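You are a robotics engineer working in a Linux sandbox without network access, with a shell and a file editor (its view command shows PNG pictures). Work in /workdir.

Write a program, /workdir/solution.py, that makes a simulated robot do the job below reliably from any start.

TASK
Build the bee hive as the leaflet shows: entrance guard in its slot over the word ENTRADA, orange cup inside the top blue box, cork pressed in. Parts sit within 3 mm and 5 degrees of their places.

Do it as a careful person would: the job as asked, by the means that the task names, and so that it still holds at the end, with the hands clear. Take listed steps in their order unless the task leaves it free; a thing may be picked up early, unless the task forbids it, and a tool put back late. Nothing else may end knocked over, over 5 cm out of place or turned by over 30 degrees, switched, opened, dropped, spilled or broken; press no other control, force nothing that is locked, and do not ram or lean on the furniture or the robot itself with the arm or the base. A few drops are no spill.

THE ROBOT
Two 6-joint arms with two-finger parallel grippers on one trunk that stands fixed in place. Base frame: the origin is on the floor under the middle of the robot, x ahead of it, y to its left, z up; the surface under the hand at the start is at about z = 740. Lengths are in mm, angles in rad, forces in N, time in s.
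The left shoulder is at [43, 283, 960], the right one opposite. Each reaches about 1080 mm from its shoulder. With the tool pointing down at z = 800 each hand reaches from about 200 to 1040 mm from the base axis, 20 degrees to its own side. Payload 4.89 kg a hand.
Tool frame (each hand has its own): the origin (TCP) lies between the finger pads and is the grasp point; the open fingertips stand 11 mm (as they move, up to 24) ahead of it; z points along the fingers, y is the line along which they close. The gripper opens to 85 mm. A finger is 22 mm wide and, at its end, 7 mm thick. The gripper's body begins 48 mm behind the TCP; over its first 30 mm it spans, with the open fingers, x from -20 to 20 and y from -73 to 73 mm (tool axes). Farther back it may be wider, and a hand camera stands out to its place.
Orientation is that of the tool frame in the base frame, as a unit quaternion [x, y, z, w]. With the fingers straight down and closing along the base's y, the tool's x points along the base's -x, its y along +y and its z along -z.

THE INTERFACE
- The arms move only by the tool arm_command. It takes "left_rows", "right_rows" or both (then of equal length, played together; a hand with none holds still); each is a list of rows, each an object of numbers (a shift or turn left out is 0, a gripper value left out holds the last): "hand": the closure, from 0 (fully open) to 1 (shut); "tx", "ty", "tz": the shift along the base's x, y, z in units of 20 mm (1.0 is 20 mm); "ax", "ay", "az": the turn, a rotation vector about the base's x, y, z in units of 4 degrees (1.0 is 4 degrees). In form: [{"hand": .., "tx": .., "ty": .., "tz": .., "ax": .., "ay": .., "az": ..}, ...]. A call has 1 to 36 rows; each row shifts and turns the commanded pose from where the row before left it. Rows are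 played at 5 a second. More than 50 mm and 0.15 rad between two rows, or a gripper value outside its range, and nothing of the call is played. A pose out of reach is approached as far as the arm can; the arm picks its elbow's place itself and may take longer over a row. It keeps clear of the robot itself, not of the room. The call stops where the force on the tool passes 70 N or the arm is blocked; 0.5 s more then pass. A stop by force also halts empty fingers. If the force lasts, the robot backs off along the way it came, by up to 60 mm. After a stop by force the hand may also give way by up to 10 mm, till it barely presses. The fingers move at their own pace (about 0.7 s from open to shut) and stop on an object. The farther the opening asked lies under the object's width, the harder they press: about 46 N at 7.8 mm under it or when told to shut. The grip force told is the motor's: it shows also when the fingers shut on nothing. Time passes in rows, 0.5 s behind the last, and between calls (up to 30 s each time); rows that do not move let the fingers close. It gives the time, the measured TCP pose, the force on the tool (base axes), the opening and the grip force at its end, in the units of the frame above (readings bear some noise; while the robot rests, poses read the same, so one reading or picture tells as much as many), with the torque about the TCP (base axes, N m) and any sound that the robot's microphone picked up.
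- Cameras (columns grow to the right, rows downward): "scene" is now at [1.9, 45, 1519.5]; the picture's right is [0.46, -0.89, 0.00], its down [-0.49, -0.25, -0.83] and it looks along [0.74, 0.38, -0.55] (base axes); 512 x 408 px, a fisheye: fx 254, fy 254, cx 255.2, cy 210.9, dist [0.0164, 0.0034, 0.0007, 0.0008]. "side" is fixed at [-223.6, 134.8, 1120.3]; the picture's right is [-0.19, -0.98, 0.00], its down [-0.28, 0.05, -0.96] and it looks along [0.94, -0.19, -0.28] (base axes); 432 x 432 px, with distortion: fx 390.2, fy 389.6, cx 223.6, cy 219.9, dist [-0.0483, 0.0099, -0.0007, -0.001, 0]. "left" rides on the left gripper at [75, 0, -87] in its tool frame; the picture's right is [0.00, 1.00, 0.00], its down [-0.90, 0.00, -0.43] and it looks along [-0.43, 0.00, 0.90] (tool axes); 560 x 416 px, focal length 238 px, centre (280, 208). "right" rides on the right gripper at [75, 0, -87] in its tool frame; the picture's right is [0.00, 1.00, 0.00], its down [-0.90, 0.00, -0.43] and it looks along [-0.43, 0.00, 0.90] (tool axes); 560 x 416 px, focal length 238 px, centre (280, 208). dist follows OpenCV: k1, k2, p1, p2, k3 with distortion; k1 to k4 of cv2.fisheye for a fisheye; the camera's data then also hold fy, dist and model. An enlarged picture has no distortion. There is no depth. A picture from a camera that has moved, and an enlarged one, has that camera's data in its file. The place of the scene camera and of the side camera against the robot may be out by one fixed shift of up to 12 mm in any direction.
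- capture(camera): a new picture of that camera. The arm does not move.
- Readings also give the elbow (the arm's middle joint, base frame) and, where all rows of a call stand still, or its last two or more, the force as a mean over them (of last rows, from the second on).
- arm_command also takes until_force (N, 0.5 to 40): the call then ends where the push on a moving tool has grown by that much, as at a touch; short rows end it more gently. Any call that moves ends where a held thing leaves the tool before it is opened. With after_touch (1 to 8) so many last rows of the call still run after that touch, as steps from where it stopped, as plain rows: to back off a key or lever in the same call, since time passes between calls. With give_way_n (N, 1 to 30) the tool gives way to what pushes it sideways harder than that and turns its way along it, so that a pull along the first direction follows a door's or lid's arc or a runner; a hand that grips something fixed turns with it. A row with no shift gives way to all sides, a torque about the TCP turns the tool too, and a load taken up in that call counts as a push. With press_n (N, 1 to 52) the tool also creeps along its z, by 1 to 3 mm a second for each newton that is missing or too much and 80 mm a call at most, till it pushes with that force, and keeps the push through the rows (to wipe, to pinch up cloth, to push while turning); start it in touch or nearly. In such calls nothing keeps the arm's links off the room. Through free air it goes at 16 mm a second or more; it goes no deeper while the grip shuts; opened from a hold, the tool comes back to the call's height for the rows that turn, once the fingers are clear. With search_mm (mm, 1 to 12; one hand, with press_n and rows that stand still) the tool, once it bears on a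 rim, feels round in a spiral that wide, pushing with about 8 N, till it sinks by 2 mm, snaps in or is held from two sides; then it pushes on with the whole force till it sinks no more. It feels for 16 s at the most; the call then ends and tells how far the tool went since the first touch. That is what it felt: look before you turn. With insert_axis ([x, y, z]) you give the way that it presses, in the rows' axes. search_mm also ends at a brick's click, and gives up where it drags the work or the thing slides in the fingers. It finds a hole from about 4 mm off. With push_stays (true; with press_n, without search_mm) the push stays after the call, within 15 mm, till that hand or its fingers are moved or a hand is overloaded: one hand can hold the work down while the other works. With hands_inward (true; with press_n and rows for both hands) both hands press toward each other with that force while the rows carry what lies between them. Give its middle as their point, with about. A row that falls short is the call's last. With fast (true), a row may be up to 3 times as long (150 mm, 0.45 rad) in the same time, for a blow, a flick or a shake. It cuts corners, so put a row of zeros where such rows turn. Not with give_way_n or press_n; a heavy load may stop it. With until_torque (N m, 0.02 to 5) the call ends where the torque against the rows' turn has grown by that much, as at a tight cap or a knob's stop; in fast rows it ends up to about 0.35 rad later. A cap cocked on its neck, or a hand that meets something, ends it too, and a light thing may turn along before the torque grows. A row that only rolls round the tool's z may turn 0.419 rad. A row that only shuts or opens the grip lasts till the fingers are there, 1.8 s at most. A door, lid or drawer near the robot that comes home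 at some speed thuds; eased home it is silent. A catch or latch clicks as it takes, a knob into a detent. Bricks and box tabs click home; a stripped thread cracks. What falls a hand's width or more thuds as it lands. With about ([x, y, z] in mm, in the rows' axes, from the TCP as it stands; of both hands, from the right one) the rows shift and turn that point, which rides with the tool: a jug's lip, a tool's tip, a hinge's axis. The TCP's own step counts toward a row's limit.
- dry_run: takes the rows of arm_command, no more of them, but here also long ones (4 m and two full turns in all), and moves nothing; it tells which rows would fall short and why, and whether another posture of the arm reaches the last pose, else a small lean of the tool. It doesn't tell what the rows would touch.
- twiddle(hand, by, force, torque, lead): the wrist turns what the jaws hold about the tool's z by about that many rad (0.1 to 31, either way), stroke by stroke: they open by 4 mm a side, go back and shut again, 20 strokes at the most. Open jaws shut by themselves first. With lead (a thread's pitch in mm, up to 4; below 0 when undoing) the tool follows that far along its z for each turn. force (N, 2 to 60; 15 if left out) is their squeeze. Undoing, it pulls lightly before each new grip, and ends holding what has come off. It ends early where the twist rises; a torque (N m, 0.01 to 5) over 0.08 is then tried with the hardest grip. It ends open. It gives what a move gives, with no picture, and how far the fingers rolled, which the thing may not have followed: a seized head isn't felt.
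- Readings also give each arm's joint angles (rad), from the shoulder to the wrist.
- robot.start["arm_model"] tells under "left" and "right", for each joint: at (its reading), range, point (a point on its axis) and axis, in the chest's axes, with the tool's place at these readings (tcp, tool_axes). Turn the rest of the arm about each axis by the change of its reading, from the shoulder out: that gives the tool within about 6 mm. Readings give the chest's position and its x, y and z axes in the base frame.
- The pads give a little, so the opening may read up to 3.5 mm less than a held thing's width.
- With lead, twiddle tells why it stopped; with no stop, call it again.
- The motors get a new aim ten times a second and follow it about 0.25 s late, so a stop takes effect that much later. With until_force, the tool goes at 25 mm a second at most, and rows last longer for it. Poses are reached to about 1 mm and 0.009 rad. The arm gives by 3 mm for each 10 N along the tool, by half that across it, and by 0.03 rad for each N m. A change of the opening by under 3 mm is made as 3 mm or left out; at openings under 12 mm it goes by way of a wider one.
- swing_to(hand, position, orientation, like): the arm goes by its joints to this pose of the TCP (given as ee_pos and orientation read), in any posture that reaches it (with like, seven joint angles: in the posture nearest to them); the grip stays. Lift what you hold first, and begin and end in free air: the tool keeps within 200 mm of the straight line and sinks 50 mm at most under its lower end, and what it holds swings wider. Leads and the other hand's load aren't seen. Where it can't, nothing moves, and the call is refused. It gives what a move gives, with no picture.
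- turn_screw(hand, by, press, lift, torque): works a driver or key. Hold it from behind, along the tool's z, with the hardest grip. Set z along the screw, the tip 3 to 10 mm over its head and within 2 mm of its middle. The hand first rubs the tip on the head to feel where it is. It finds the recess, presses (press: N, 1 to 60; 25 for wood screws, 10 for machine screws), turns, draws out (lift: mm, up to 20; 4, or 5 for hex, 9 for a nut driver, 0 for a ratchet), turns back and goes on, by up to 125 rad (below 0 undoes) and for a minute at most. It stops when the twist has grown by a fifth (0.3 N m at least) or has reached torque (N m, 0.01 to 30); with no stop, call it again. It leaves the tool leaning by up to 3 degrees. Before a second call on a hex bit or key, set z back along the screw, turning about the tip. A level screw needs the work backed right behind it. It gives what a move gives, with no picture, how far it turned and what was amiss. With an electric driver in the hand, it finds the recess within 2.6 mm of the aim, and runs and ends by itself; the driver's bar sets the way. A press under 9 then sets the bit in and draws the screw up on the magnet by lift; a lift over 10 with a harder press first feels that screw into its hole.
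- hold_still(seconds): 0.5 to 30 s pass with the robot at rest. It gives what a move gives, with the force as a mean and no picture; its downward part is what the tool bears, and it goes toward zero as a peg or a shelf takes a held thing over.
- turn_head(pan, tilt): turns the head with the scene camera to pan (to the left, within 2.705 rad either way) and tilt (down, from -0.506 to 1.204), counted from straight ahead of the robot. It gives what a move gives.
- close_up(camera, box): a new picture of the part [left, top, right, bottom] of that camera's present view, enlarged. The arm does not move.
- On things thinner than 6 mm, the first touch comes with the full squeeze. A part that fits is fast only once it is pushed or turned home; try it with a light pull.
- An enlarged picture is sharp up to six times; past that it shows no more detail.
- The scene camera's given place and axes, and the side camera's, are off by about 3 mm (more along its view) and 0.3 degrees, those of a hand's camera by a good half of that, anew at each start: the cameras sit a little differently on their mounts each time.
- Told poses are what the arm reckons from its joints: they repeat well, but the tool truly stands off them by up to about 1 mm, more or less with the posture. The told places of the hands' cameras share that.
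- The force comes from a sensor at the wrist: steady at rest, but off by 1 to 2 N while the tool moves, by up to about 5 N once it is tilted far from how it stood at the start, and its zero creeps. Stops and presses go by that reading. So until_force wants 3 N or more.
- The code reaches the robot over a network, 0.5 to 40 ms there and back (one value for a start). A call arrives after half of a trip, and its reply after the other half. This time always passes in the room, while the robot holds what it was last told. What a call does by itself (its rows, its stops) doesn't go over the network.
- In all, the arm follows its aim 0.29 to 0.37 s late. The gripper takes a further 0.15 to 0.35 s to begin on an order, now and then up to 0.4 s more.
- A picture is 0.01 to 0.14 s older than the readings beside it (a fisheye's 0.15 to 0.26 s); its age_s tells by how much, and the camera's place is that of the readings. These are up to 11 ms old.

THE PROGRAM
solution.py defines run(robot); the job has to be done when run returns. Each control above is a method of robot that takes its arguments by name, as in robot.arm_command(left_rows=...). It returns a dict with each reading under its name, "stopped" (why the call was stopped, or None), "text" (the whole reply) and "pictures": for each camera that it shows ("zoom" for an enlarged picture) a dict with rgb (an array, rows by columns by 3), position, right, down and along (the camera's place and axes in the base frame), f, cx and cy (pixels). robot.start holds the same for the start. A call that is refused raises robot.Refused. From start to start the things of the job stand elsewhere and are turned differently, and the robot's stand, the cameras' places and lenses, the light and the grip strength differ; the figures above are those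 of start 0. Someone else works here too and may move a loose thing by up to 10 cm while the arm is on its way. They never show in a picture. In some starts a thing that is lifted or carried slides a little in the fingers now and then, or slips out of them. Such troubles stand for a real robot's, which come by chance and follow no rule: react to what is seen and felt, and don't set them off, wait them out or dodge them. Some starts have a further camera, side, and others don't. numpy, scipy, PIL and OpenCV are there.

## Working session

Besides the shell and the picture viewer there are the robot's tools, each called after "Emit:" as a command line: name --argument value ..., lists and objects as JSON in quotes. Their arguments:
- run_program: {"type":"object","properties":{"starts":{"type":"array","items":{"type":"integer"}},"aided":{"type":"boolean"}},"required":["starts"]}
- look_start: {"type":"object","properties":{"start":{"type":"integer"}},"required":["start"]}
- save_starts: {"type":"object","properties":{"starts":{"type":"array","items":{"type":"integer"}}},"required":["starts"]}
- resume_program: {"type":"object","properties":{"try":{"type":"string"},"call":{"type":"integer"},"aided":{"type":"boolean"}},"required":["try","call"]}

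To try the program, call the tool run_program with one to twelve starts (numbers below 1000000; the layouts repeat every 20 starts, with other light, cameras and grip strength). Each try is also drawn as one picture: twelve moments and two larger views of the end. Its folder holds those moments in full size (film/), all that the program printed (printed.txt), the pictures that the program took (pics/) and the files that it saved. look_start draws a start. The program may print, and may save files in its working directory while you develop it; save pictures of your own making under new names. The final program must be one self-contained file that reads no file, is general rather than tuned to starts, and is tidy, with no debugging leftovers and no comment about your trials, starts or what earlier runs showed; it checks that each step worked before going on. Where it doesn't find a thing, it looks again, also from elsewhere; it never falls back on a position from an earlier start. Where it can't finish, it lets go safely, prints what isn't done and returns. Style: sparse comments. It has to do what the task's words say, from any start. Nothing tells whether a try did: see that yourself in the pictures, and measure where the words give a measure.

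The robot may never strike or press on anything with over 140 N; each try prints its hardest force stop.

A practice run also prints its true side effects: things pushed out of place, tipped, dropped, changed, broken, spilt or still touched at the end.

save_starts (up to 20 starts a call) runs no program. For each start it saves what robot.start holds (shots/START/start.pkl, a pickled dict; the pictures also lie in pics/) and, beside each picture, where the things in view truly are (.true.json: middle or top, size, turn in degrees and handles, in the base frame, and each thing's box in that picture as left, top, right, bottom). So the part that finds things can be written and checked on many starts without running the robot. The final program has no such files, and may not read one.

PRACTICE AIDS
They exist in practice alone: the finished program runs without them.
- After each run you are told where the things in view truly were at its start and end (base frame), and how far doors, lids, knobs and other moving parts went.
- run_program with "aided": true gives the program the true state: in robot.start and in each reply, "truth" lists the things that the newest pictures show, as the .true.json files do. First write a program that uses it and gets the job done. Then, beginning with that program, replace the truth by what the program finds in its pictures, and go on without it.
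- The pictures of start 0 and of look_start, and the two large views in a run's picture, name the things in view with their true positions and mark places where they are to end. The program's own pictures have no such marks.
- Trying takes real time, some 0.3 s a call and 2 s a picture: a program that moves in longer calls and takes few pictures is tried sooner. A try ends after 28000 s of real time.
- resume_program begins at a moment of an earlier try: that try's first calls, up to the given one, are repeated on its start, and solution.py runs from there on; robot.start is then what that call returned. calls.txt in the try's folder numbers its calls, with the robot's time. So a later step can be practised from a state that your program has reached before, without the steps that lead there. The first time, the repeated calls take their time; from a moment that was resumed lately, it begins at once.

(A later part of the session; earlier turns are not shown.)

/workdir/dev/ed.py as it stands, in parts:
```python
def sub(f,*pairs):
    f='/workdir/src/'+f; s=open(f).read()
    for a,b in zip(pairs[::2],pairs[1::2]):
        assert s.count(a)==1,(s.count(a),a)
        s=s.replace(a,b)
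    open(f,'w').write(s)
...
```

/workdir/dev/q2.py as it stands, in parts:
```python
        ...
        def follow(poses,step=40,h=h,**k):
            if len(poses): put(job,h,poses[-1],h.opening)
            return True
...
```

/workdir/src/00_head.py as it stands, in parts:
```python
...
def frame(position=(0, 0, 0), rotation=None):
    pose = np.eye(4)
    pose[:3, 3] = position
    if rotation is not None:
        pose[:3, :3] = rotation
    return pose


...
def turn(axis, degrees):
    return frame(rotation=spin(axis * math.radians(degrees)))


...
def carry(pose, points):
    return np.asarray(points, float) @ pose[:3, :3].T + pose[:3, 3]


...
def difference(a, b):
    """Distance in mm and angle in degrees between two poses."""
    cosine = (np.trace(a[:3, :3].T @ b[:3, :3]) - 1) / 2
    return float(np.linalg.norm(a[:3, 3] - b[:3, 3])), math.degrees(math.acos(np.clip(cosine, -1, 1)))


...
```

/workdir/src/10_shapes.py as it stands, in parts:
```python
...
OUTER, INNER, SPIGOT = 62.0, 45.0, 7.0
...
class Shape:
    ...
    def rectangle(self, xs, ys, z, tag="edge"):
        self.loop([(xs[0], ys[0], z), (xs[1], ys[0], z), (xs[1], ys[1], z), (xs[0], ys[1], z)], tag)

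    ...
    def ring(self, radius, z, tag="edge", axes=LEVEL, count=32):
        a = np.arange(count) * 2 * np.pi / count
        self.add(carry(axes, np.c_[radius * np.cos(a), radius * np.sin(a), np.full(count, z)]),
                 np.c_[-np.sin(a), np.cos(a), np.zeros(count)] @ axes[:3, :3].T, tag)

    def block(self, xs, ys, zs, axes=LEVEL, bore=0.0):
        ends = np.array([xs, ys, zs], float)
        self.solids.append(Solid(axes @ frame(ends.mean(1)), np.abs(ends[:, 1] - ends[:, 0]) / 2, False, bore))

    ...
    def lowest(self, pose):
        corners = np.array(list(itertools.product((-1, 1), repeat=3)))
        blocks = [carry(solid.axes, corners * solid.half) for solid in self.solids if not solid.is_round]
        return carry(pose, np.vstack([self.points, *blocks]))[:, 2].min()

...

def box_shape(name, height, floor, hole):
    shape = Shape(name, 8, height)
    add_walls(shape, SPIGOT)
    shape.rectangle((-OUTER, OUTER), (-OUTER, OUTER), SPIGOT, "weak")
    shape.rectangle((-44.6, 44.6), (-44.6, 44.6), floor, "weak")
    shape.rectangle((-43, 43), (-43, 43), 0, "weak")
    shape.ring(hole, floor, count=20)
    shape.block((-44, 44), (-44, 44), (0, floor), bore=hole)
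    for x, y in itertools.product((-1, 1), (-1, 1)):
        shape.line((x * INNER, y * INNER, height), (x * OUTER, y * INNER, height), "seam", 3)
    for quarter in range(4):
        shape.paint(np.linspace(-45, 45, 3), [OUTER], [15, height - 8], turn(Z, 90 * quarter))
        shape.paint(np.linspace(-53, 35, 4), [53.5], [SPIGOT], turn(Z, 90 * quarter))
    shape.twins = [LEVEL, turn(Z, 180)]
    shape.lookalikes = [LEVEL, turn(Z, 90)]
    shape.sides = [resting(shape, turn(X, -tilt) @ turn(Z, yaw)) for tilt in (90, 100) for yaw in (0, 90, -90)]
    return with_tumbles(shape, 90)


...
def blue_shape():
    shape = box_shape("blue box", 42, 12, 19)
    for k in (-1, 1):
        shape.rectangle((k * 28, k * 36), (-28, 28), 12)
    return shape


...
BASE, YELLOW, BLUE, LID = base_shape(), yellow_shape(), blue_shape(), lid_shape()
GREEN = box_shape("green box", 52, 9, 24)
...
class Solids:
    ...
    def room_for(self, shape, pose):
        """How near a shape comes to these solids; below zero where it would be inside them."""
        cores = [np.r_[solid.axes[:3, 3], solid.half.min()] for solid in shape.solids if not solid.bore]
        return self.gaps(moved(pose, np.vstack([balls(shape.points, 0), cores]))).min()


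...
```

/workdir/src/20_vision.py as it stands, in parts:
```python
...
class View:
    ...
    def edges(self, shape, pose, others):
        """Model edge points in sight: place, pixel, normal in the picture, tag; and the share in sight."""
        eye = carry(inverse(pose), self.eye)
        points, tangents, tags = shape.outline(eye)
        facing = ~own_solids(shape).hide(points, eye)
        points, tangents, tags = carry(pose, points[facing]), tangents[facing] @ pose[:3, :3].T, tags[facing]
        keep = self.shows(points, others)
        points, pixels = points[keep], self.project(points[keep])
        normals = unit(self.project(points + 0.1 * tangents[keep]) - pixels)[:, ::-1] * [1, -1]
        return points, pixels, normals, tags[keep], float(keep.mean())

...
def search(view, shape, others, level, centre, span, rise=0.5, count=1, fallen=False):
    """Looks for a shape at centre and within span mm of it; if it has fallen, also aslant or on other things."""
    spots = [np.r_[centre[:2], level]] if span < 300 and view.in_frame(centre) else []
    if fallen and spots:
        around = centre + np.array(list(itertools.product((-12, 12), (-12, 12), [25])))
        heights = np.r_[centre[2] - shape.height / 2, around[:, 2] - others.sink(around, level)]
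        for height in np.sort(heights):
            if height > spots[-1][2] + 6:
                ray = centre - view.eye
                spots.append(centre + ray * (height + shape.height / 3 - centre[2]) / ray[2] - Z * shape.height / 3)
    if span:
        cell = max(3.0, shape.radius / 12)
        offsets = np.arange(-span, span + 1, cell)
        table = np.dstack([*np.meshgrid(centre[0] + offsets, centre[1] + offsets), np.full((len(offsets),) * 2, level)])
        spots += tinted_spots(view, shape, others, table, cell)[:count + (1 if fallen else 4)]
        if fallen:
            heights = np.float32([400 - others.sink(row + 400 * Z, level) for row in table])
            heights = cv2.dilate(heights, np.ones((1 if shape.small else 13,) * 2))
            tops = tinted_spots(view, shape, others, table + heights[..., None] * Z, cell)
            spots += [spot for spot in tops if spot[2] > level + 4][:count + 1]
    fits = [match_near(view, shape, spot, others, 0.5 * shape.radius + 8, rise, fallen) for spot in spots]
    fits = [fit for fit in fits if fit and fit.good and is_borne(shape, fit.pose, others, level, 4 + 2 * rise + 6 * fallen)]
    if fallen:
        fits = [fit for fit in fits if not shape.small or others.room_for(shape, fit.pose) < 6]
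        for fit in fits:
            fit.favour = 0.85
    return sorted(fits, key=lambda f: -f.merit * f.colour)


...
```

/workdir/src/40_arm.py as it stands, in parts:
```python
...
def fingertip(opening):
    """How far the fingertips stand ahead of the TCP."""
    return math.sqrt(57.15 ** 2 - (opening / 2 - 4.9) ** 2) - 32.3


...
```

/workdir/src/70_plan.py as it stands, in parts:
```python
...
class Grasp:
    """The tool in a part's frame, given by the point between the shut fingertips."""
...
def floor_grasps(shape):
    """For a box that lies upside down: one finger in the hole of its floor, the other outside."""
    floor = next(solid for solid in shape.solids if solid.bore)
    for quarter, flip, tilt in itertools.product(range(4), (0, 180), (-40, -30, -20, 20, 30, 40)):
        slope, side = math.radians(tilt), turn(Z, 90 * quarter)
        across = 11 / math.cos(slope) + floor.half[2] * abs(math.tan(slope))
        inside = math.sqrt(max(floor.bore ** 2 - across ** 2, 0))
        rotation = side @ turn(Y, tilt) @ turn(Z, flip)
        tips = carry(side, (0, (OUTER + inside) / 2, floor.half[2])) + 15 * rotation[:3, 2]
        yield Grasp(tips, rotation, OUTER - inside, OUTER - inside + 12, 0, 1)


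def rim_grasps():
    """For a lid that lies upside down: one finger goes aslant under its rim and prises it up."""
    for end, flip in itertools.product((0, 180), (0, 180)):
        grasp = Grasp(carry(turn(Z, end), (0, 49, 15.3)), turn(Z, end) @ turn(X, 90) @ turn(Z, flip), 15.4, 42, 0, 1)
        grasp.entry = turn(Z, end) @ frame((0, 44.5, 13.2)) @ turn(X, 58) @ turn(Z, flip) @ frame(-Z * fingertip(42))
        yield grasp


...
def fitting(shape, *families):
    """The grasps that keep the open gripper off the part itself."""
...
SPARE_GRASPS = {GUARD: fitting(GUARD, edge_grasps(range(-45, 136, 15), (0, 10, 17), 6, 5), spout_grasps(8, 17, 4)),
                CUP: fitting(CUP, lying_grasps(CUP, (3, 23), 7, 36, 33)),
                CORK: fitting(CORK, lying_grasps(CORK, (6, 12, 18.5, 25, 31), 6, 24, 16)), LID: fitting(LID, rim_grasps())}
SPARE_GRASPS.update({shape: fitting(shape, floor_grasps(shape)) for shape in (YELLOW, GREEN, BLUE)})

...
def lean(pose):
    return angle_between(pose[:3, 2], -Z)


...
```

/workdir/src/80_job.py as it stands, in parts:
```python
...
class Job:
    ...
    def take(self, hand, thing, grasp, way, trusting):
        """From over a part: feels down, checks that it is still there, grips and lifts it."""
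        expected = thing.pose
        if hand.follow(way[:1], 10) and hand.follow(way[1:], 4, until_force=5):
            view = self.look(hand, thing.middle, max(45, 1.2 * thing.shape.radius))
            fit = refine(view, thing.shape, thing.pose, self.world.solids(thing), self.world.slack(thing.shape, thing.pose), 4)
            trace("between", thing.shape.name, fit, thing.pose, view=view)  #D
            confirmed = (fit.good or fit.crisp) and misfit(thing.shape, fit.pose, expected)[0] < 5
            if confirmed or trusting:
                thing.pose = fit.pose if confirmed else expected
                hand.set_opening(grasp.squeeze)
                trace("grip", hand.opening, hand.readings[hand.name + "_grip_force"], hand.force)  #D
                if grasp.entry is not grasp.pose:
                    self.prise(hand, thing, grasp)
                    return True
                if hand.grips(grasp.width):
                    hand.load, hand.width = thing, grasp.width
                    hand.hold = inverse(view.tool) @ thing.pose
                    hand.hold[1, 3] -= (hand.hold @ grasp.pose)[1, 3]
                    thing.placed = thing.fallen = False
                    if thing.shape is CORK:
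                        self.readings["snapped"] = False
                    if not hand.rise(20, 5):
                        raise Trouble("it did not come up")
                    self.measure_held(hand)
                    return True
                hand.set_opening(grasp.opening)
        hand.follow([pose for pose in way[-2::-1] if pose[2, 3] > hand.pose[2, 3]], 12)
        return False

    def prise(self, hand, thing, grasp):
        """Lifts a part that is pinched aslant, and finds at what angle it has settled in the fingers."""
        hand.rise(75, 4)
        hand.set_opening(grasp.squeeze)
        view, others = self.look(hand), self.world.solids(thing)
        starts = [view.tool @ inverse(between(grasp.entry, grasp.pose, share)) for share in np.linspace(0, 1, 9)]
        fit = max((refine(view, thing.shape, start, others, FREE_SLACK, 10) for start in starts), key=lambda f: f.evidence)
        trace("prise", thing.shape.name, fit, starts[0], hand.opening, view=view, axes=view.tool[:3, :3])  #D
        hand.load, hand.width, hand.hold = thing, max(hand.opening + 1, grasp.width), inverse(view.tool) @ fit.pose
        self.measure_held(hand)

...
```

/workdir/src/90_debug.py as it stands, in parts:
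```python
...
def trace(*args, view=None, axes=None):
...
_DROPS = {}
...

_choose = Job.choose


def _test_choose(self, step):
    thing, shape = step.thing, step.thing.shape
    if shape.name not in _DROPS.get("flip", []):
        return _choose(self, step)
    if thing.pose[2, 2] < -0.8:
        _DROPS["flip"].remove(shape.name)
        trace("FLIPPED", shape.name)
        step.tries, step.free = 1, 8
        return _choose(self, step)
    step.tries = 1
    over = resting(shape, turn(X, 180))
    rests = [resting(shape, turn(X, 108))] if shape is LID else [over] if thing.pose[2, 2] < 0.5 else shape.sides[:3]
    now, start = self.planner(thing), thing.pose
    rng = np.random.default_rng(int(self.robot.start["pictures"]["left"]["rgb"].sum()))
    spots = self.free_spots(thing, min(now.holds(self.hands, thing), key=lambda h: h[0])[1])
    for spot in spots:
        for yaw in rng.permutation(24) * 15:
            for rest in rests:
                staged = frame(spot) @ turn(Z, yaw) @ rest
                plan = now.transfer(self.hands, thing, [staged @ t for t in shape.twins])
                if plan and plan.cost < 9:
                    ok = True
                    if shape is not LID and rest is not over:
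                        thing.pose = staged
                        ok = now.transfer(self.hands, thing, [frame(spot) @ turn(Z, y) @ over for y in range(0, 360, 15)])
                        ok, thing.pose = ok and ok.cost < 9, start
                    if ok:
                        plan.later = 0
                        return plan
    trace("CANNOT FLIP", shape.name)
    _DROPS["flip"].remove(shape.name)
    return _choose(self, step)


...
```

View /workdir/view/a.png

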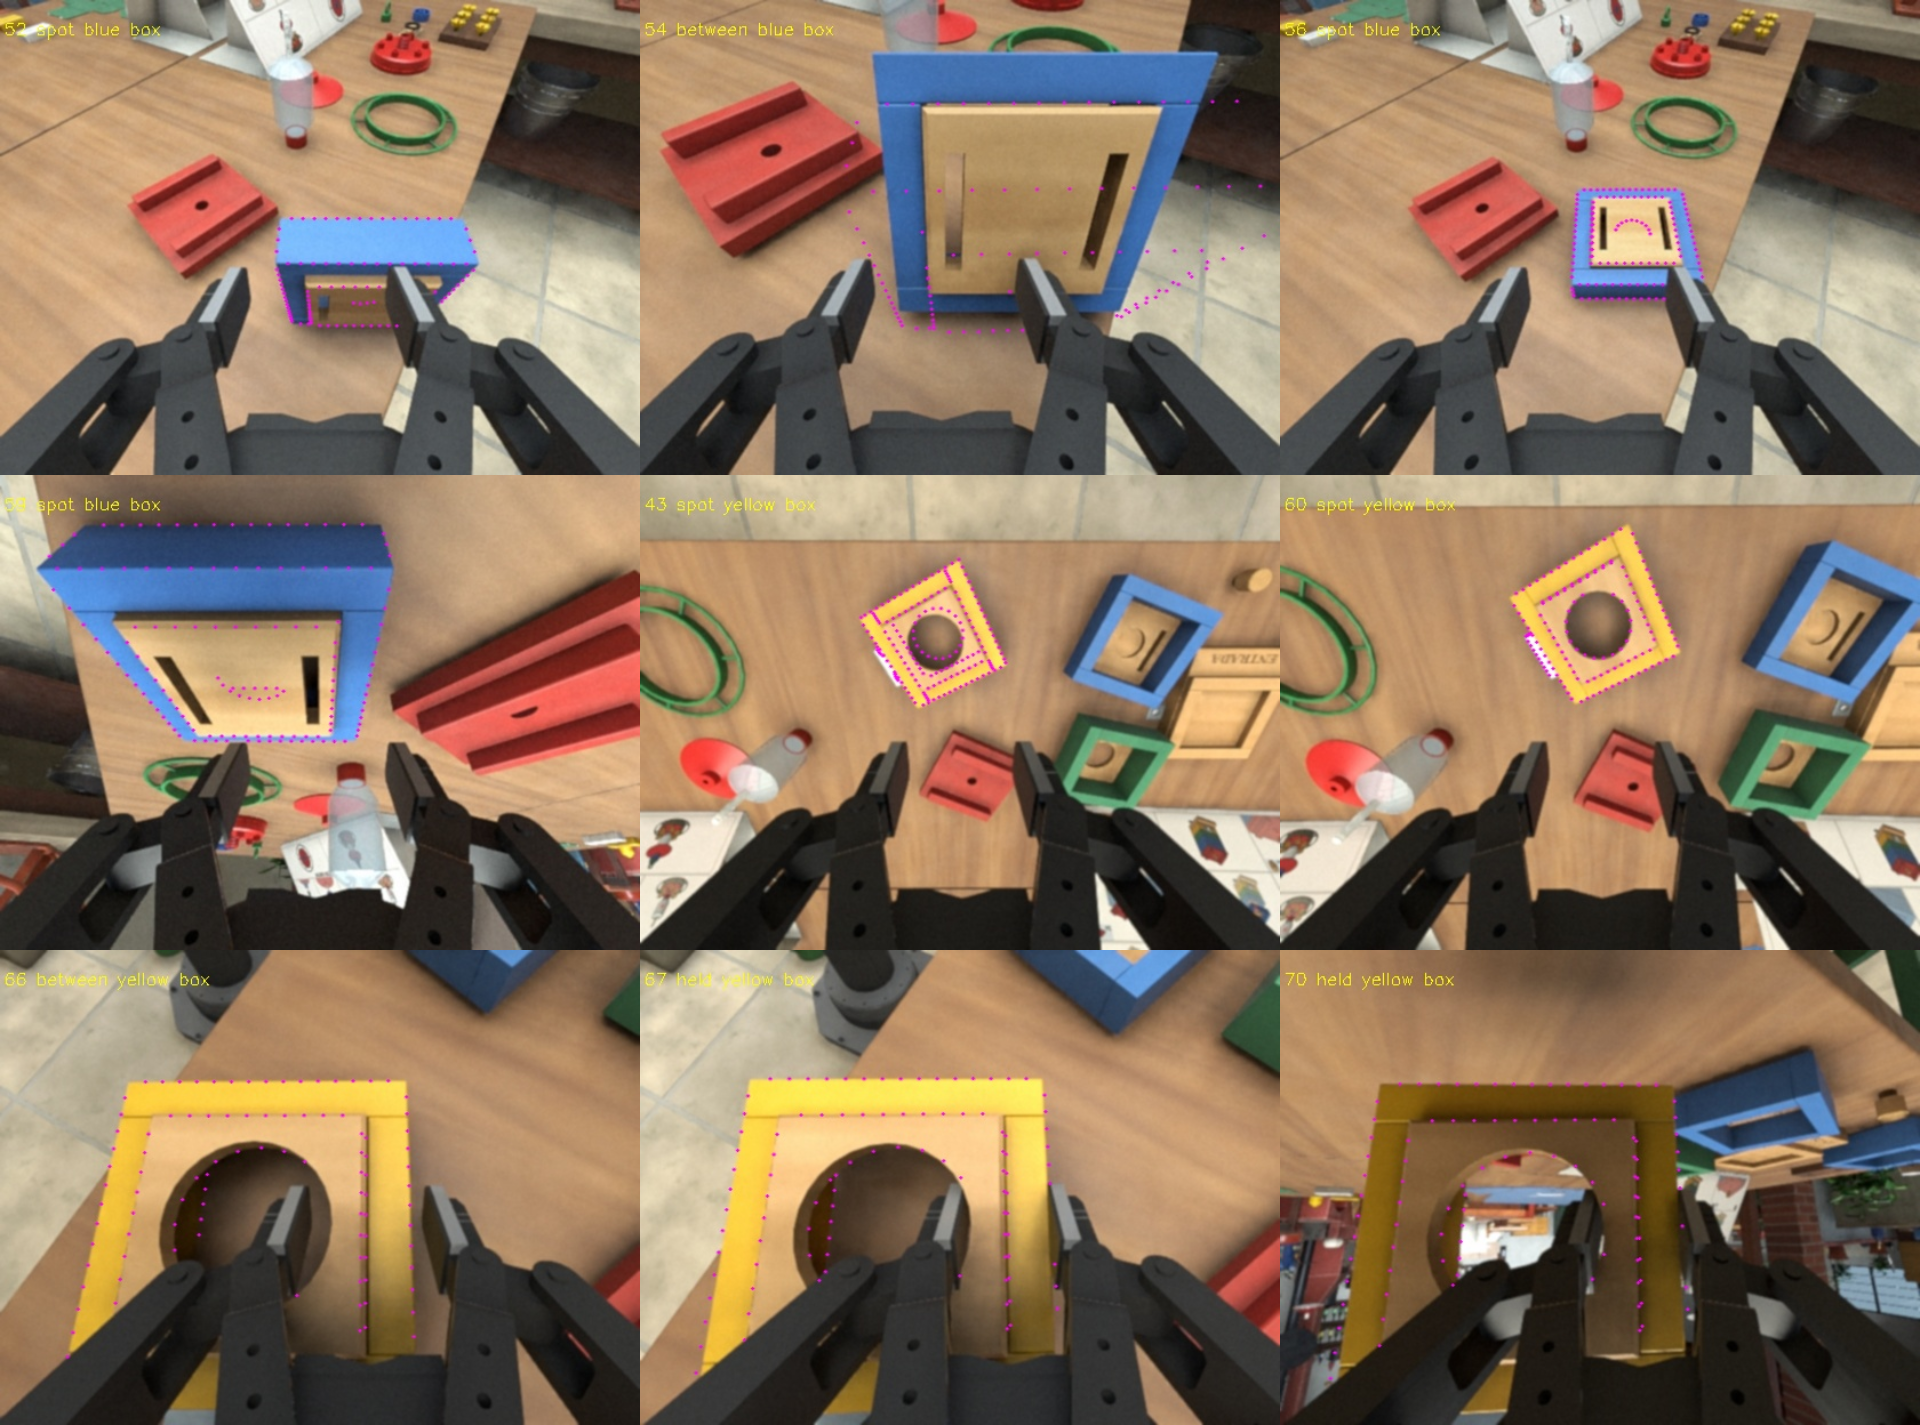

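```bash
cd /workdir; python dev/calls.py 031_start1004 80 85 100; python - <<'E'
exec(open('/workdir/dev/ed.py').read())
sub('10_shapes.py',
"""    shape.ring(hole, floor, count=20)
""","""    shape.ring(hole, floor, count=20)
    shape.ring(hole, recess, count=20)
""",
"def box_shape(name, height, floor, hole):","def box_shape(name, height, floor, hole, recess=0):",
"""    shape = box_shape("blue box", 42, 12, 19)
    for k in (-1, 1):
        shape.rectangle((k * 28, k * 36), (-28, 28), 12)
""","""    shape = box_shape("blue box", 42, 12, 19, 5)
    shape.block((-20, 20), (-20, 20), (0, 4))
    for k, z in itertools.product((-1, 1), (0, 12)):
        shape.rectangle((k * 28, k * 36), (-28, 28), z)
""")
sub('20_vision.py',
"""        fits = [fit for fit in fits if not shape.small or others.room_for(shape, fit.pose) < 6]
""","""        fits = [fit for fit in fits if (others.room_for(shape, fit.pose) < 6 if shape.small
                                        else shape.lowest(fit.pose) > level - 4 - 4 * rise)]
""",
"float(keep.mean())","keep.sum() / max(len(keep), 1)")
sub('70_plan.py',
"yield Grasp(tips, rotation, OUTER - inside, OUTER - inside + 12, 0, 1)","yield Grasp(tips, rotation, OUTER - inside - 2, OUTER - inside + 12, 0, 1)",
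"def rim_grasps():",'''def slot_grasps():
    """For a blue box that lies upside down: one fingertip hooks aslant into a slot of its floor."""
    for side, flip in itertools.product((90, -90), (0, 180)):
        grasp = Grasp(carry(turn(Z, side), (0, 48.5, 10)), turn(Z, side) @ turn(X, 22) @ turn(Z, flip), 28, 36, 0, 1)
        grasp.entry = turn(Z, side) @ frame((0, 49.1, 10)) @ turn(X, 25) @ turn(Z, flip) @ frame(-Z * fingertip(36))
        yield grasp


def rim_grasps():''',
"SPARE_GRASPS.update({shape: fitting(shape, floor_grasps(shape)) for shape in (YELLOW, GREEN, BLUE)})",
"SPARE_GRASPS.update({shape: fitting(shape, floor_grasps(shape)) for shape in (YELLOW, GREEN)} | {BLUE: list(slot_grasps())})")
sub('80_job.py',
"""        if hand.follow(way[:1], 10) and hand.follow(way[1:], 4, until_force=5):
""","""        if hand.follow(way[:1], 10) and (hand.follow(way[1:], 4, until_force=5) or difference(hand.pose, way[-1])[0] < 2):
""",
"for share in np.linspace(0, 1, 9)]","for share in np.linspace(0, 1, 9)]")
sub('90_debug.py',
"""        _DROPS["flip"].remove(shape.name)
        trace("FLIPPED", shape.name)
""","""        _DROPS["flip"].remove(shape.name)
        SPARE_GRASPS[BLUE] = _slots
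        trace("FLIPPED", shape.name)
""",
"""    step.tries = 1
    over =""","""    step.tries = 1
    if shape is BLUE:
        SPARE_GRASPS[BLUE] = [g for g in floor_grasps(BLUE) if 25 < lean(turn(X, 180) @ g.pose) < 35]
    over =""",
"""    trace("CANNOT FLIP", shape.name)
""","""    trace("CANNOT FLIP", shape.name)
    SPARE_GRASPS[BLUE] = _slots
""",
"_choose = Job.choose\n","_choose, _slots = Job.choose, SPARE_GRASPS[BLUE]\n",
"if plan and plan.cost < 9:","if plan and plan.cost < 12:","ok and ok.cost < 9","ok and ok.cost < 12")
E
python dev/q5.py 0 22 | grep -E "blue|lid"; dev/build.sh '{"flip":["green box","blue box","lid"]}'
```

```text
80 close_up
81 right 3 [0 0 0] 1.0 {} t 194.2 [655.6, -486.6, 806.3] [1.5, -1.5, -0.4] [-0.02, 0.16, -0.23] gap 34.0 None 
82 right 4 [ 0.  0. 20.]  {} t 196.2 [655.4, -487.3, 825.9] [1.8, -0.8, -2.6] [0.01, 0.24, -0.16] gap 30.0 None 
83 right 3 [0 0 0] 0.4042925574840269 {} t 197.8 [655.4, -487.3, 825.9] [1.8, -0.3, -1.0] [-0.05, 0.15, -0.17] gap 50.8 None 
84 right 14 [-8.1 29.8 85.6]  {} t 201.2 [646.4, -456.7, 910.6] [1.6, -0.4, -1.1] [-0.07, 0.14, -0.16] gap 50.8 None 
85 right 23 [ 93.6 -44.6 101.5]  {} t 206.7 [741.0, -501.1, 1013.4] [0.3, 0.3, 0.4] [-0.06, 0.02, -0.03] gap 50.8 None 
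{'guard': 364, 'cup': 144, 'cork': 384, 'lid': 4, 'yellow box': 36, 'green box': 48, 'blue box': 4}
2 L2 blue box [-281.0, -20.0, 42.0] NO PLAN [] 4
3 L3 blue box [-60.0, -170.0, 42.0] NO PLAN [] 3
4 L4 lid [51.0, -151.0, 40.0] ok ['r c6.3 l58>0 t90 13s', 'r c3.4 l40>50 t0 0s']
5 L5 lid [91.0, -252.0, 40.0] ok ['r c12.2 l58>0 t90 23s', 'r c3.5 l40>50 t0 0s']
8 L8 blue box [65.0, 149.0, 42.0] NO PLAN [] 2
9 L9 blue box [40.0, -179.0, 42.0] NO PLAN [] 2
10 L10 lid [128.0, 175.0, 40.0] NO PLAN [] 0
11 L11 lid [148.0, 155.0, 40.0] NO PLAN [] 0
14 L14 blue box [93.0, -167.0, 42.0] NO PLAN [] 2
15 L15 blue box [-95.0, -251.0, 42.0] NO PLAN [] 4
16 L16 lid [-186.0, -83.0, 40.0] ok ['r c6.2 l58>0 t90 14s', 'r c3.5 l40>50 t0 0s']
17 L17 lid [89.0, -130.0, 40.0] NO PLAN [] 0
20 L0 blue box [-39.0, 205.0, 42.0] NO PLAN [] 2
21 L1 blue box [-73.0, -146.0, 42.0] NO PLAN [] 3
2480 solution.py
```

```bash
cd /workdir && ls && ls backup && wc -l src/*.py && cat dev/build.sh && cat dev/q5.py
```

```text
__pycache__
backup
dev
pics
runs
shots
solution.py
src
start0
view
final_029.py
src_019
src_020
src_021b
src_025
src_026
src_027
src_029
    81 src/00_head.py
   368 src/10_shapes.py
   398 src/20_vision.py
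    89 src/40_arm.py
    87 src/50_hand.py
   103 src/60_world.py
   416 src/70_plan.py
   750 src/80_job.py
   187 src/90_debug.py
  2479 total
#!/bin/bash
# build.sh [final | 'python dict of practice drops']: concatenates src into solution.py; "final" strips the trace lines
cd /workdir
if [ "$1" = final ]; then cat src/[0-8]*.py | grep -v '#D$' > solution.py; else cat src/[0-9]*.py > solution.py; [ -n "$1" ] && echo "_DROPS.update($1)" >> solution.py; fi
python3 -m py_compile solution.py && wc -l solution.py
# can an upside-down box or lid be righted?
exec(open('/workdir/dev/q2.py').read().split("def one(")[0])
def one(seed):
    rng=np.random.default_rng(seed); L=sorted(RUNS)[seed%len(RUNS)]
    job=offline(RUNS[L]); fake(job); n=[0,2,3,4,6,6][seed%6]; step=advance(job,n); thing=step.thing; shape=thing.shape
    others=job.world.solids(thing)
    for _ in range(1000):
        a=rng.uniform(0,2*np.pi); r=rng.uniform(130,300)
        pose=frame(job.base.pose[:3,3]+[r*np.cos(a),r*np.sin(a),0])@turn(Z,rng.uniform(0,360))@resting(shape,turn(X,180))
        if others.room_for(shape,shifted(pose,2*Z))>1 and job.world.inland(pose[:3,3])>30 and np.linalg.norm(pose[:2,3]-job.world.one(LEAFLET).pose[:2,3])>150: break
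    thing.pose=pose; thing.lost=False; thing.fallen=True
    tag=f"{seed} L{L} {shape.name} {np.round(pose[:3,3]-job.base.pose[:3,3]).tolist()}"
    t0=time.time(); story=[]
    for _ in range(5):
        t1=time.time(); plan=job.choose(step)
        if plan is None: return tag,'NO PLAN',story,round(time.time()-t0)
        story.append(f"{plan.hand.name[0]} c{plan.cost:.1f} l{lean(thing.pose@plan.grasp.entry):.0f}>{lean(plan.goal@plan.grasp.pose):.0f} t{angle_between(plan.goal[:3,2],Z):.0f} {time.time()-t1:.0f}s")
        if plan.later is None: return tag,'ok',story
        thing.pose=plan.goal
    return tag,'LOOP',story
print({s.name:len(g) for s,g in SPARE_GRASPS.items()})
with Pool(2) as p:
    for r in p.imap(one,range(int(sys.argv[1]),int(sys.argv[2]))): print(*r,flush=True)
```

```bash
cd /workdir && cat src/00_head.py src/10_shapes.py
```

```text
"""Builds the bee hive of the leaflet.

Parts are located by fitting edge models to camera pictures. A small planner picks a
hand, a grasp and a path that keep clear of everything seen. Every part is measured
again in the hand before it is set down, and once more in its place afterwards.
"""
import collections
import contextlib
import functools
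import itertools
import math

import cv2
import numpy as np
from scipy.optimize import least_squares
from scipy.spatial.transform import Rotation

X, Y, Z = np.eye(3)
HANDS = ("left", "right")


# ---------------------------------------------------------------- rigid motions

def frame(position=(0, 0, 0), rotation=None):
    pose = np.eye(4)
    pose[:3, 3] = position
    if rotation is not None:
        pose[:3, :3] = rotation
    return pose


def spin(vector):
    return cv2.Rodrigues(np.asarray(vector, float))[0]


def turn(axis, degrees):
    return frame(rotation=spin(axis * math.radians(degrees)))


def turn_vector(rotation):
    return Rotation.from_matrix(rotation).as_rotvec()


def inverse(pose):
    return frame(-pose[:3, :3].T @ pose[:3, 3], pose[:3, :3].T)


def carry(pose, points):
    return np.asarray(points, float) @ pose[:3, :3].T + pose[:3, 3]


def shifted(pose, shift):
    return frame(pose[:3, 3] + shift, pose[:3, :3])


def unit(vector):
    return vector / np.maximum(np.linalg.norm(vector, axis=-1, keepdims=True), 1e-9)


def heading(vector):
    return math.degrees(math.atan2(vector[1], vector[0]))


def upright(pose):
    return frame(pose[:3, 3]) @ turn(Z, heading(pose[:3, 0]))


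def angle_between(a, b):
    return math.degrees(math.acos(np.clip(unit(a) @ unit(b), -1, 1)))


def difference(a, b):
    """Distance in mm and angle in degrees between two poses."""
    cosine = (np.trace(a[:3, :3].T @ b[:3, :3]) - 1) / 2
    return float(np.linalg.norm(a[:3, 3] - b[:3, 3])), math.degrees(math.acos(np.clip(cosine, -1, 1)))


def between(a, b, share):
    rotation = spin(turn_vector(b[:3, :3] @ a[:3, :3].T) * share) @ a[:3, :3]
    return frame(a[:3, 3] + share * (b[:3, 3] - a[:3, 3]), rotation)


# ---------------------------------------------------------------- part models
# A part's frame lies at the middle of its underside, z up, its front towards -y.

OUTER, INNER, SPIGOT = 62.0, 45.0, 7.0
LEVEL = np.eye(4)
Solid = collections.namedtuple("Solid", "axes half is_round bore")


class Shape:
    """Edges to see a thing by, solids to hide and to collide, and its ways of resting."""

    def __init__(self, name, spacing, height):
        self.name, self.spacing, self.height = name, spacing, height
        self.points, self.tangents, self.tags = np.zeros((0, 3)), np.zeros((0, 3)), np.zeros(0, "U6")
        self.solids, self.skin = [], np.zeros((0, 3))
        self.rests, self.sides, self.tumbles = [LEVEL], [], []
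        self.twins = [LEVEL]
        self.lookalikes, self.near_likes = [LEVEL], []
        self.round = False

    def add(self, points, tangents, tag):
        self.points = np.vstack([self.points, points])
        self.tangents = np.vstack([self.tangents, np.broadcast_to(tangents, np.shape(points))])
        self.tags = np.append(self.tags, [tag] * len(points))

    def line(self, a, b, tag="edge", spacing=None):
        a, b = np.array(a, float), np.array(b, float)
        count = max(1, round(np.linalg.norm(b - a) / (spacing or self.spacing)) - 1)
        self.add(np.linspace(a, b, count + 2)[1:-1], unit(b - a), tag)

    def loop(self, corners, tag="edge", spacing=None):
        for a, b in zip(corners, corners[1:] + corners[:1]):
            self.line(a, b, tag, spacing)

    def rectangle(self, xs, ys, z, tag="edge"):
        self.loop([(xs[0], ys[0], z), (xs[1], ys[0], z), (xs[1], ys[1], z), (xs[0], ys[1], z)], tag)

    def posts(self, xs, ys, zs, tag="edge"):
        for x, y in itertools.product(xs, ys):
            self.line((x, y, zs[0]), (x, y, zs[1]), tag)

    def ring(self, radius, z, tag="edge", axes=LEVEL, count=32):
        a = np.arange(count) * 2 * np.pi / count
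        self.add(carry(axes, np.c_[radius * np.cos(a), radius * np.sin(a), np.full(count, z)]),
                 np.c_[-np.sin(a), np.cos(a), np.zeros(count)] @ axes[:3, :3].T, tag)

    def block(self, xs, ys, zs, axes=LEVEL, bore=0.0):
        ends = np.array([xs, ys, zs], float)
        self.solids.append(Solid(axes @ frame(ends.mean(1)), np.abs(ends[:, 1] - ends[:, 0]) / 2, False, bore))

    def drum(self, radius, zs, axes=LEVEL):
        half = np.array([radius, radius, (zs[1] - zs[0]) / 2])
        self.solids.append(Solid(axes @ frame(Z * sum(zs) / 2), half, True, 0.0))

    def paint(self, xs, ys, zs, axes=LEVEL):
        self.skin = np.vstack([self.skin, carry(axes, list(itertools.product(xs, ys, zs)))])

    def paint_round(self, radius, zs, count=12):
        for a in np.arange(count) * 2 * np.pi / count:
            self.paint([radius * math.cos(a)], [radius * math.sin(a)], zs)

    @property
    def middle(self):
        return Z * self.height / 2

    def radius(self):
        return float(np.linalg.norm(self.points - self.middle, axis=1).max())

    @property
    def small(self):
        return self.radius < 40

    def rolls(self, pose):
        return self.round and abs(pose[2, 2]) < 0.7

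    def lowest(self, pose):
        corners = np.array(list(itertools.product((-1, 1), repeat=3)))
        blocks = [carry(solid.axes, corners * solid.half) for solid in self.solids if not solid.is_round]
        return carry(pose, np.vstack([self.points, *blocks]))[:, 2].min()

    def outline(self, eye):
        """Edge points, their tangents and tags, with the sides of round solids as seen from eye."""
        points, tangents = [self.points], [self.tangents]
        for axes, half, is_round, _ in self.solids:
            if is_round:
                e = carry(inverse(axes), eye)
                spread = math.acos(min(1, half[0] / max(math.hypot(e[0], e[1]), 1e-6)))
                for a in math.atan2(e[1], e[0]) + np.array([-spread, spread]):
                    foot = np.array([half[0] * math.cos(a), half[0] * math.sin(a), 0])
                    points.append(carry(axes, foot + np.outer(np.linspace(-0.7, 0.7, 5), half[2] * Z)))
                    tangents.append(np.tile(axes[:3, 2], (5, 1)))
        points = np.vstack(points)
        return points, np.vstack(tangents), np.append(self.tags, ["edge"] * (len(points) - len(self.tags)))


def add_walls(shape, foot):
    top, outer, inner = shape.height, (-OUTER, OUTER), (-INNER, INNER)
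    shape.rectangle(outer, outer, top)
    shape.rectangle(inner, inner, top)
    shape.posts(outer, outer, (foot, top))
    for side in (-1, 1):
        shape.block(outer, (side * INNER, side * OUTER), (foot, top))
        shape.block((side * INNER, side * OUTER), outer, (foot, top))
    for quarter in range(4):
        shape.paint(np.linspace(-53, 35, 6), [53.5], [top], turn(Z, 90 * quarter))


def base_shape():
    shape = Shape("base", 8, 31)
    add_walls(shape, 22)
    shape.rectangle((-44.8, 44.8), (-44.8, 44.8), 22)
    shape.loop([(-61.6, -62, 22), (-61.6, -96.8, 22), (61.6, -96.8, 22), (61.6, -62, 22)])
    shape.rectangle((-61.8, 61.8), (-97, 61.8), 0, "weak")
    shape.posts((-61.8, 61.8), (-97,), (0, 22))
    shape.block((-61.6, 61.6), (-96.8, 61.6), (0, 22))
    shape.paint(np.linspace(-52, 52, 5), [-70], [22])
    shape.paint([-52, 52], [-88], [22])
    shape.lookalikes = [turn(Z, 90 * k) for k in range(4)]
    return shape


def box_shape(name, height, floor, hole, recess=0):
    shape = Shape(name, 8, height)
    add_walls(shape, SPIGOT)
    shape.rectangle((-OUTER, OUTER), (-OUTER, OUTER), SPIGOT, "weak")
    shape.rectangle((-44.6, 44.6), (-44.6, 44.6), floor, "weak")
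    shape.rectangle((-43, 43), (-43, 43), 0, "weak")
    shape.ring(hole, floor, count=20)
    shape.ring(hole, recess, count=20)
    shape.block((-44, 44), (-44, 44), (0, floor), bore=hole)
    for x, y in itertools.product((-1, 1), (-1, 1)):
        shape.line((x * INNER, y * INNER, height), (x * OUTER, y * INNER, height), "seam", 3)
    for quarter in range(4):
        shape.paint(np.linspace(-45, 45, 3), [OUTER], [15, height - 8], turn(Z, 90 * quarter))
        shape.paint(np.linspace(-53, 35, 4), [53.5], [SPIGOT], turn(Z, 90 * quarter))
    shape.twins = [LEVEL, turn(Z, 180)]
    shape.lookalikes = [LEVEL, turn(Z, 90)]
    shape.sides = [resting(shape, turn(X, -tilt) @ turn(Z, yaw)) for tilt in (90, 100) for yaw in (0, 90, -90)]
    return with_tumbles(shape, 90)


def resting(shape, rotation):
    """The pose in which a shape, so turned, lies on z = 0 with its middle over the origin."""
    pose = rotation @ frame(-shape.middle)
    return shifted(pose, -Z * shape.lowest(pose))


def with_tumbles(shape, period):
    """Adds the ways in which a fallen part may lean; its looks repeat after period degrees."""
    for tilt in range(0, 181, 15):
        count = max(1, round(period / 15 * math.sin(math.radians(tilt))))
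        shape.tumbles += [resting(shape, turn(X, tilt) @ turn(Z, period * k / count)) for k in range(count)]
    return shape


def yellow_shape():
    shape = box_shape("yellow box", 52, 9, 32)
    wall, back, front, top = -OUTER, -OUTER - 5.2, -OUTER - 8, 37
    for k in (-1, 1):
        shape.loop([(k * 25, wall, top), (k * 25, front, top), (k * 14, front, top), (k * 14, back, top),
                    (k * 21, back, top), (k * 21, wall, top)], "rail", 2.5)
        shape.line((k * 25, front, 9), (k * 25, front, top), "rail", 4)
        shape.line((k * 14, front, 12), (k * 14, front, top), "rail", 4)
        shape.block((k * 25, k * 21), (front, wall), (9, top))
        shape.block((k * 25, k * 14), (front, back), (9, top))
    shape.line((-25, front, 9), (25, front, 9), "rail", 5)
    shape.ring(4.9, 0, "rail", frame((0, wall, 29)) @ turn(X, 90), 8)
    shape.block((-25, 25), (front, wall), (9, 12))
    shape.twins = [LEVEL]
    shape.lookalikes = [turn(Z, 90 * k) for k in range(4)]
    return shape


def blue_shape():
    shape = box_shape("blue box", 42, 12, 19, 5)
    shape.block((-20, 20), (-20, 20), (0, 4))
    for k, z in itertools.product((-1, 1), (0, 12)):
        shape.rectangle((k * 28, k * 36), (-28, 28), z)
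    return shape


def lid_shape():
    shape = Shape("lid", 8, 40)
    plate = (-63.7, 63.7)
    shape.rectangle(plate, plate, 23)
    shape.rectangle(plate, plate, 7.6, "weak")
    shape.block(plate, plate, (7.6, 23), bore=7.9)
    shape.block((-44, 44), (-44, 44), (0, 7.6), bore=7.9)
    shape.ring(7.9, 23, count=28)
    for k in (-1, 1):
        cleat = (k * 36.4, k * 51.5), (-53.3, 53.3)
        shape.rectangle(*cleat, 39.9)
        shape.rectangle(*cleat, 23, "weak")
        shape.block(*cleat, (23, 39.9))
        shape.paint([k * 44], np.linspace(-44, 44, 5), [39.9])
        shape.paint([k * 20], np.linspace(-50, 50, 5), [23])
        shape.paint([k * 55], np.linspace(-50, 50, 5), [7.6])
        shape.paint([k * 63.7], np.linspace(-50, 50, 3), [15])
        shape.paint(np.linspace(-50, 50, 3), [k * 63.7], [15])
    shape.rectangle((-44, 44), (-44, 44), 0.5, "weak")
    shape.twins = [LEVEL, turn(Z, 180)]
    shape.sides = [resting(shape, turn(X, 90))]
    return with_tumbles(shape, 180)


def round_rests(shape, radius):
    shape.round = True
    shape.rests = [LEVEL, frame(Z * radius) @ turn(X, 90) @ frame(-shape.middle),
                   frame(Z * shape.height) @ turn(X, 180)]
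    shape.twins = [turn(Z, 15 * k) for k in range(24)]
    with_tumbles(shape, 1)


def cup_shape():
    shape = Shape("cup", 3, 26)
    shape.ring(18, 26)
    shape.ring(14.9, 26)
    shape.ring(18, 0.3, "weak")
    shape.drum(18, (0.3, 26))
    shape.paint_round(16.5, [26])
    shape.paint_round(18, [7, 19])
    shape.paint_round(10, [0.3], 6)
    round_rests(shape, 18)
    shape.near_likes = [frame(shape.middle) @ turn(X, 180) @ frame(-shape.middle)]
    return shape


def cork_shape():
    shape = Shape("cork", 3, 28)
    shape.ring(11.1, 27.9, "weak")
    shape.ring(11.95, 26.8)
    shape.ring(11.95, 9.7, "weak")
    shape.ring(7.7, 0.8, "weak", count=20)
    shape.drum(11.95, (9.7, 26.8))
    shape.drum(11.1, (20, 27.9))
    shape.drum(7.7, (0.8, 9.7))
    shape.paint_round(7, [27.9], 8)
    shape.paint_round(12, [17], 10)
    shape.paint_round(4, [0.8], 4)
    round_rests(shape, 12)
    return shape


def guard_shape():
    shape = Shape("guard", 3, 44)
    for y in (-2, 2):
        shape.loop([(-20, y, 44), (20, y, 44), (20, y, 2.4), (17.6, y, 0), (-17.6, y, 0), (-20, y, 2.4)])
        shape.paint([-14, -5, 5, 14], [y], [6, 17, 28, 38])
    for k in (-1, 1):
        for y in (-2, 2):
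            shape.line((k * 20, y, 2.4), (k * 17.6, y, 0), spacing=0.9)
        shape.line((k * 20, -2, 44), (k * 20, 2, 44), spacing=1.3)
    shape.paint([-14, -5, 5, 14], [0], [44])
    shape.block((-20, 20), (-2, 2), (2.4, 44))
    shape.block((-17.6, 17.6), (-2, 2), (0, 44))
    spout = frame((0, -2, 18)) @ turn(X, 90)
    shape.ring(5.5, 16, axes=spout, count=16)
    shape.drum(5.5, (0, 16), spout)
    shape.near_likes = [frame(shape.middle) @ turn(Z, flip) @ turn(Y, 90 * k) @ frame(-shape.middle)
                        for flip in (0, 180) for k in range(4)]
    # It leans on its spout and one edge of the plate, or lies on its back.
    tilts = [turn(X, 38), turn(X, -90), turn(X, 128), turn(X, 42.2) @ turn(Y, 90), turn(X, 42.2) @ turn(Y, -90)]
    shape.rests = [resting(shape, tilt) for tilt in tilts]
    shape.tumbles = shape.rests + [resting(shape, turn(X, tilt) @ turn(Y, 90 * k)) for tilt in (-55, -25, 5) for k in range(4)]
    return shape


def block_shape():
    shape = Shape("parts block", 7, 17)
    shape.rectangle((-35, 35), (-55, 55), 17)
    shape.rectangle((-35, 35), (-55, 55), 0, "weak")
    shape.rectangle((-21, 21), (26, 30), 17)
    shape.ring(8.6, 17, axes=frame((0, -28, 0)), count=12)
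    shape.block((-35, 35), (-55, 55), (0, 17))
    shape.paint([-25, 0, 25], [-46, -8, 12, 44], [17])
    shape.lookalikes = [LEVEL, turn(Z, 180)]
    return shape


def leaflet_shape():
    shape = Shape("leaflet", 16, 265)
    board = frame((0, -96, 0)) @ turn(X, -27.5)
    shape.loop([tuple(carry(board, c)) for c in ((-210, 0, 0), (210, 0, 0), (210, 0, 297), (-210, 0, 297))])
    shape.block((-210, 210), (0, 3), (0, 297), board)
    shape.block((-210, 210), (-93, 96), (0, 1.5))
    return shape


BASE, YELLOW, BLUE, LID = base_shape(), yellow_shape(), blue_shape(), lid_shape()
GREEN = box_shape("green box", 52, 9, 24)
CUP, CORK, GUARD = cup_shape(), cork_shape(), guard_shape()
BLOCK, LEAFLET = block_shape(), leaflet_shape()
POST = Shape("unknown thing", 1, 170)
POST.drum(26, (0, 170))


class Solids:
    """The solids of several placed shapes, for tests of sight and of distance."""

    def __init__(self, placed):
        self.placed = placed
        solids = [solid for shape, _ in placed for solid in shape.solids]
        poses = np.reshape([pose @ solid.axes for shape, pose in placed for solid in shape.solids], (-1, 4, 4))
        self.centre, self.axes = poses[:, :3, 3].copy(), poses[:, :3, :3].copy()
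        self.half = np.reshape([solid.half for solid in solids], (-1, 3))
        self.is_round = np.array([solid.is_round for solid in solids], bool)
        self.bore = np.array([solid.bore for solid in solids])

    def cast(self, points, rays, grow):
        """How far along each ray, as a share of it, the first solid begins; 1 where there is none."""
        start = (points - self.centre[:, None]) @ self.axes
        ray = rays @ self.axes
        ray[np.abs(ray) < 1e-9] = 1e-9
        half = self.half[:, None] + grow
        a, b = (-half - start) / ray, (half - start) / ray
        near, far = np.minimum(a, b).max(2), np.maximum(a, b).min(2)
        if self.is_round.any():
            p, d = start[self.is_round, :, :2], ray[self.is_round, :, :2]
            dd, pd = (d * d).sum(2), (p * d).sum(2)
            chord = np.sqrt(np.maximum(pd * pd - dd * ((p * p).sum(2) - half[self.is_round, :, 0] ** 2), 0))
            near[self.is_round] = np.maximum(near[self.is_round], (-pd - chord) / dd)
            far[self.is_round] = np.minimum(far[self.is_round], (-pd + chord) / dd)
        hit = (near < far) & (far > 0)
        i, j = np.nonzero(hit & (self.bore > 0)[:, None])
        ends = [start[i, j, :2] + np.maximum(share[i, j, None], 0) * ray[i, j, :2] for share in (near, far)]
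        hit[i, j] = np.linalg.norm(ends, axis=2).max(0) > self.bore[i] - grow
        return np.where(hit, near, 1).min(0, initial=1)

    def hide(self, points, eye, grow=-0.15):
        return self.cast(points, eye - points, grow) < 1

    def sink(self, points, level):
        """How far points can sink till they meet a solid or the level."""
        depth = points[:, 2] - level
        return depth * self.cast(points, np.outer(depth, (1e-4, 1e-4, -1)), 0)

    def gaps(self, spheres, limit=60.0):
        """How far each sphere (x, y, z, radius) is from the nearest solid, up to limit."""
        points, radii = spheres[:, :3], spheres[:, 3]
        reach = np.linalg.norm(self.half, axis=1)[:, None] + radii + limit
        squared = (self.centre ** 2).sum(1)[:, None] + (points ** 2).sum(1) - 2 * self.centre @ points.T
        solid, sphere = np.nonzero(squared < reach ** 2)
        local = np.einsum("ni,nij->nj", points[sphere] - self.centre[solid], self.axes[solid])
        out = np.abs(local) - self.half[solid]
        is_round, bore, off_axis = self.is_round[solid], self.bore[solid], np.hypot(local[:, 0], local[:, 1])
        out[is_round, 0] = (off_axis - self.half[solid, 0])[is_round]
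        out[is_round, 1] = -1e3
        out[:, 0] = np.maximum(out[:, 0], np.where(bore > 0, bore - off_axis, -1e3))
        distance = np.linalg.norm(np.maximum(out, 0), axis=1) + np.minimum(out.max(1), 0)
        gaps = np.full(len(spheres), float(limit))
        np.minimum.at(gaps, sphere, distance - radii[sphere])
        return gaps

    def room_for(self, shape, pose):
        """How near a shape comes to these solids; below zero where it would be inside them."""
        cores = [np.r_[solid.axes[:3, 3], solid.half.min()] for solid in shape.solids if not solid.bore]
        return self.gaps(moved(pose, np.vstack([balls(shape.points, 0), cores]))).min()


def balls(points, radius):
    points = np.reshape(np.array(list(points), float), (-1, 3))
    return np.c_[points, np.full(len(points), float(radius))]


def moved(pose, spheres):
    return np.c_[carry(pose, spheres[:, :3]), spheres[:, 3]]
```

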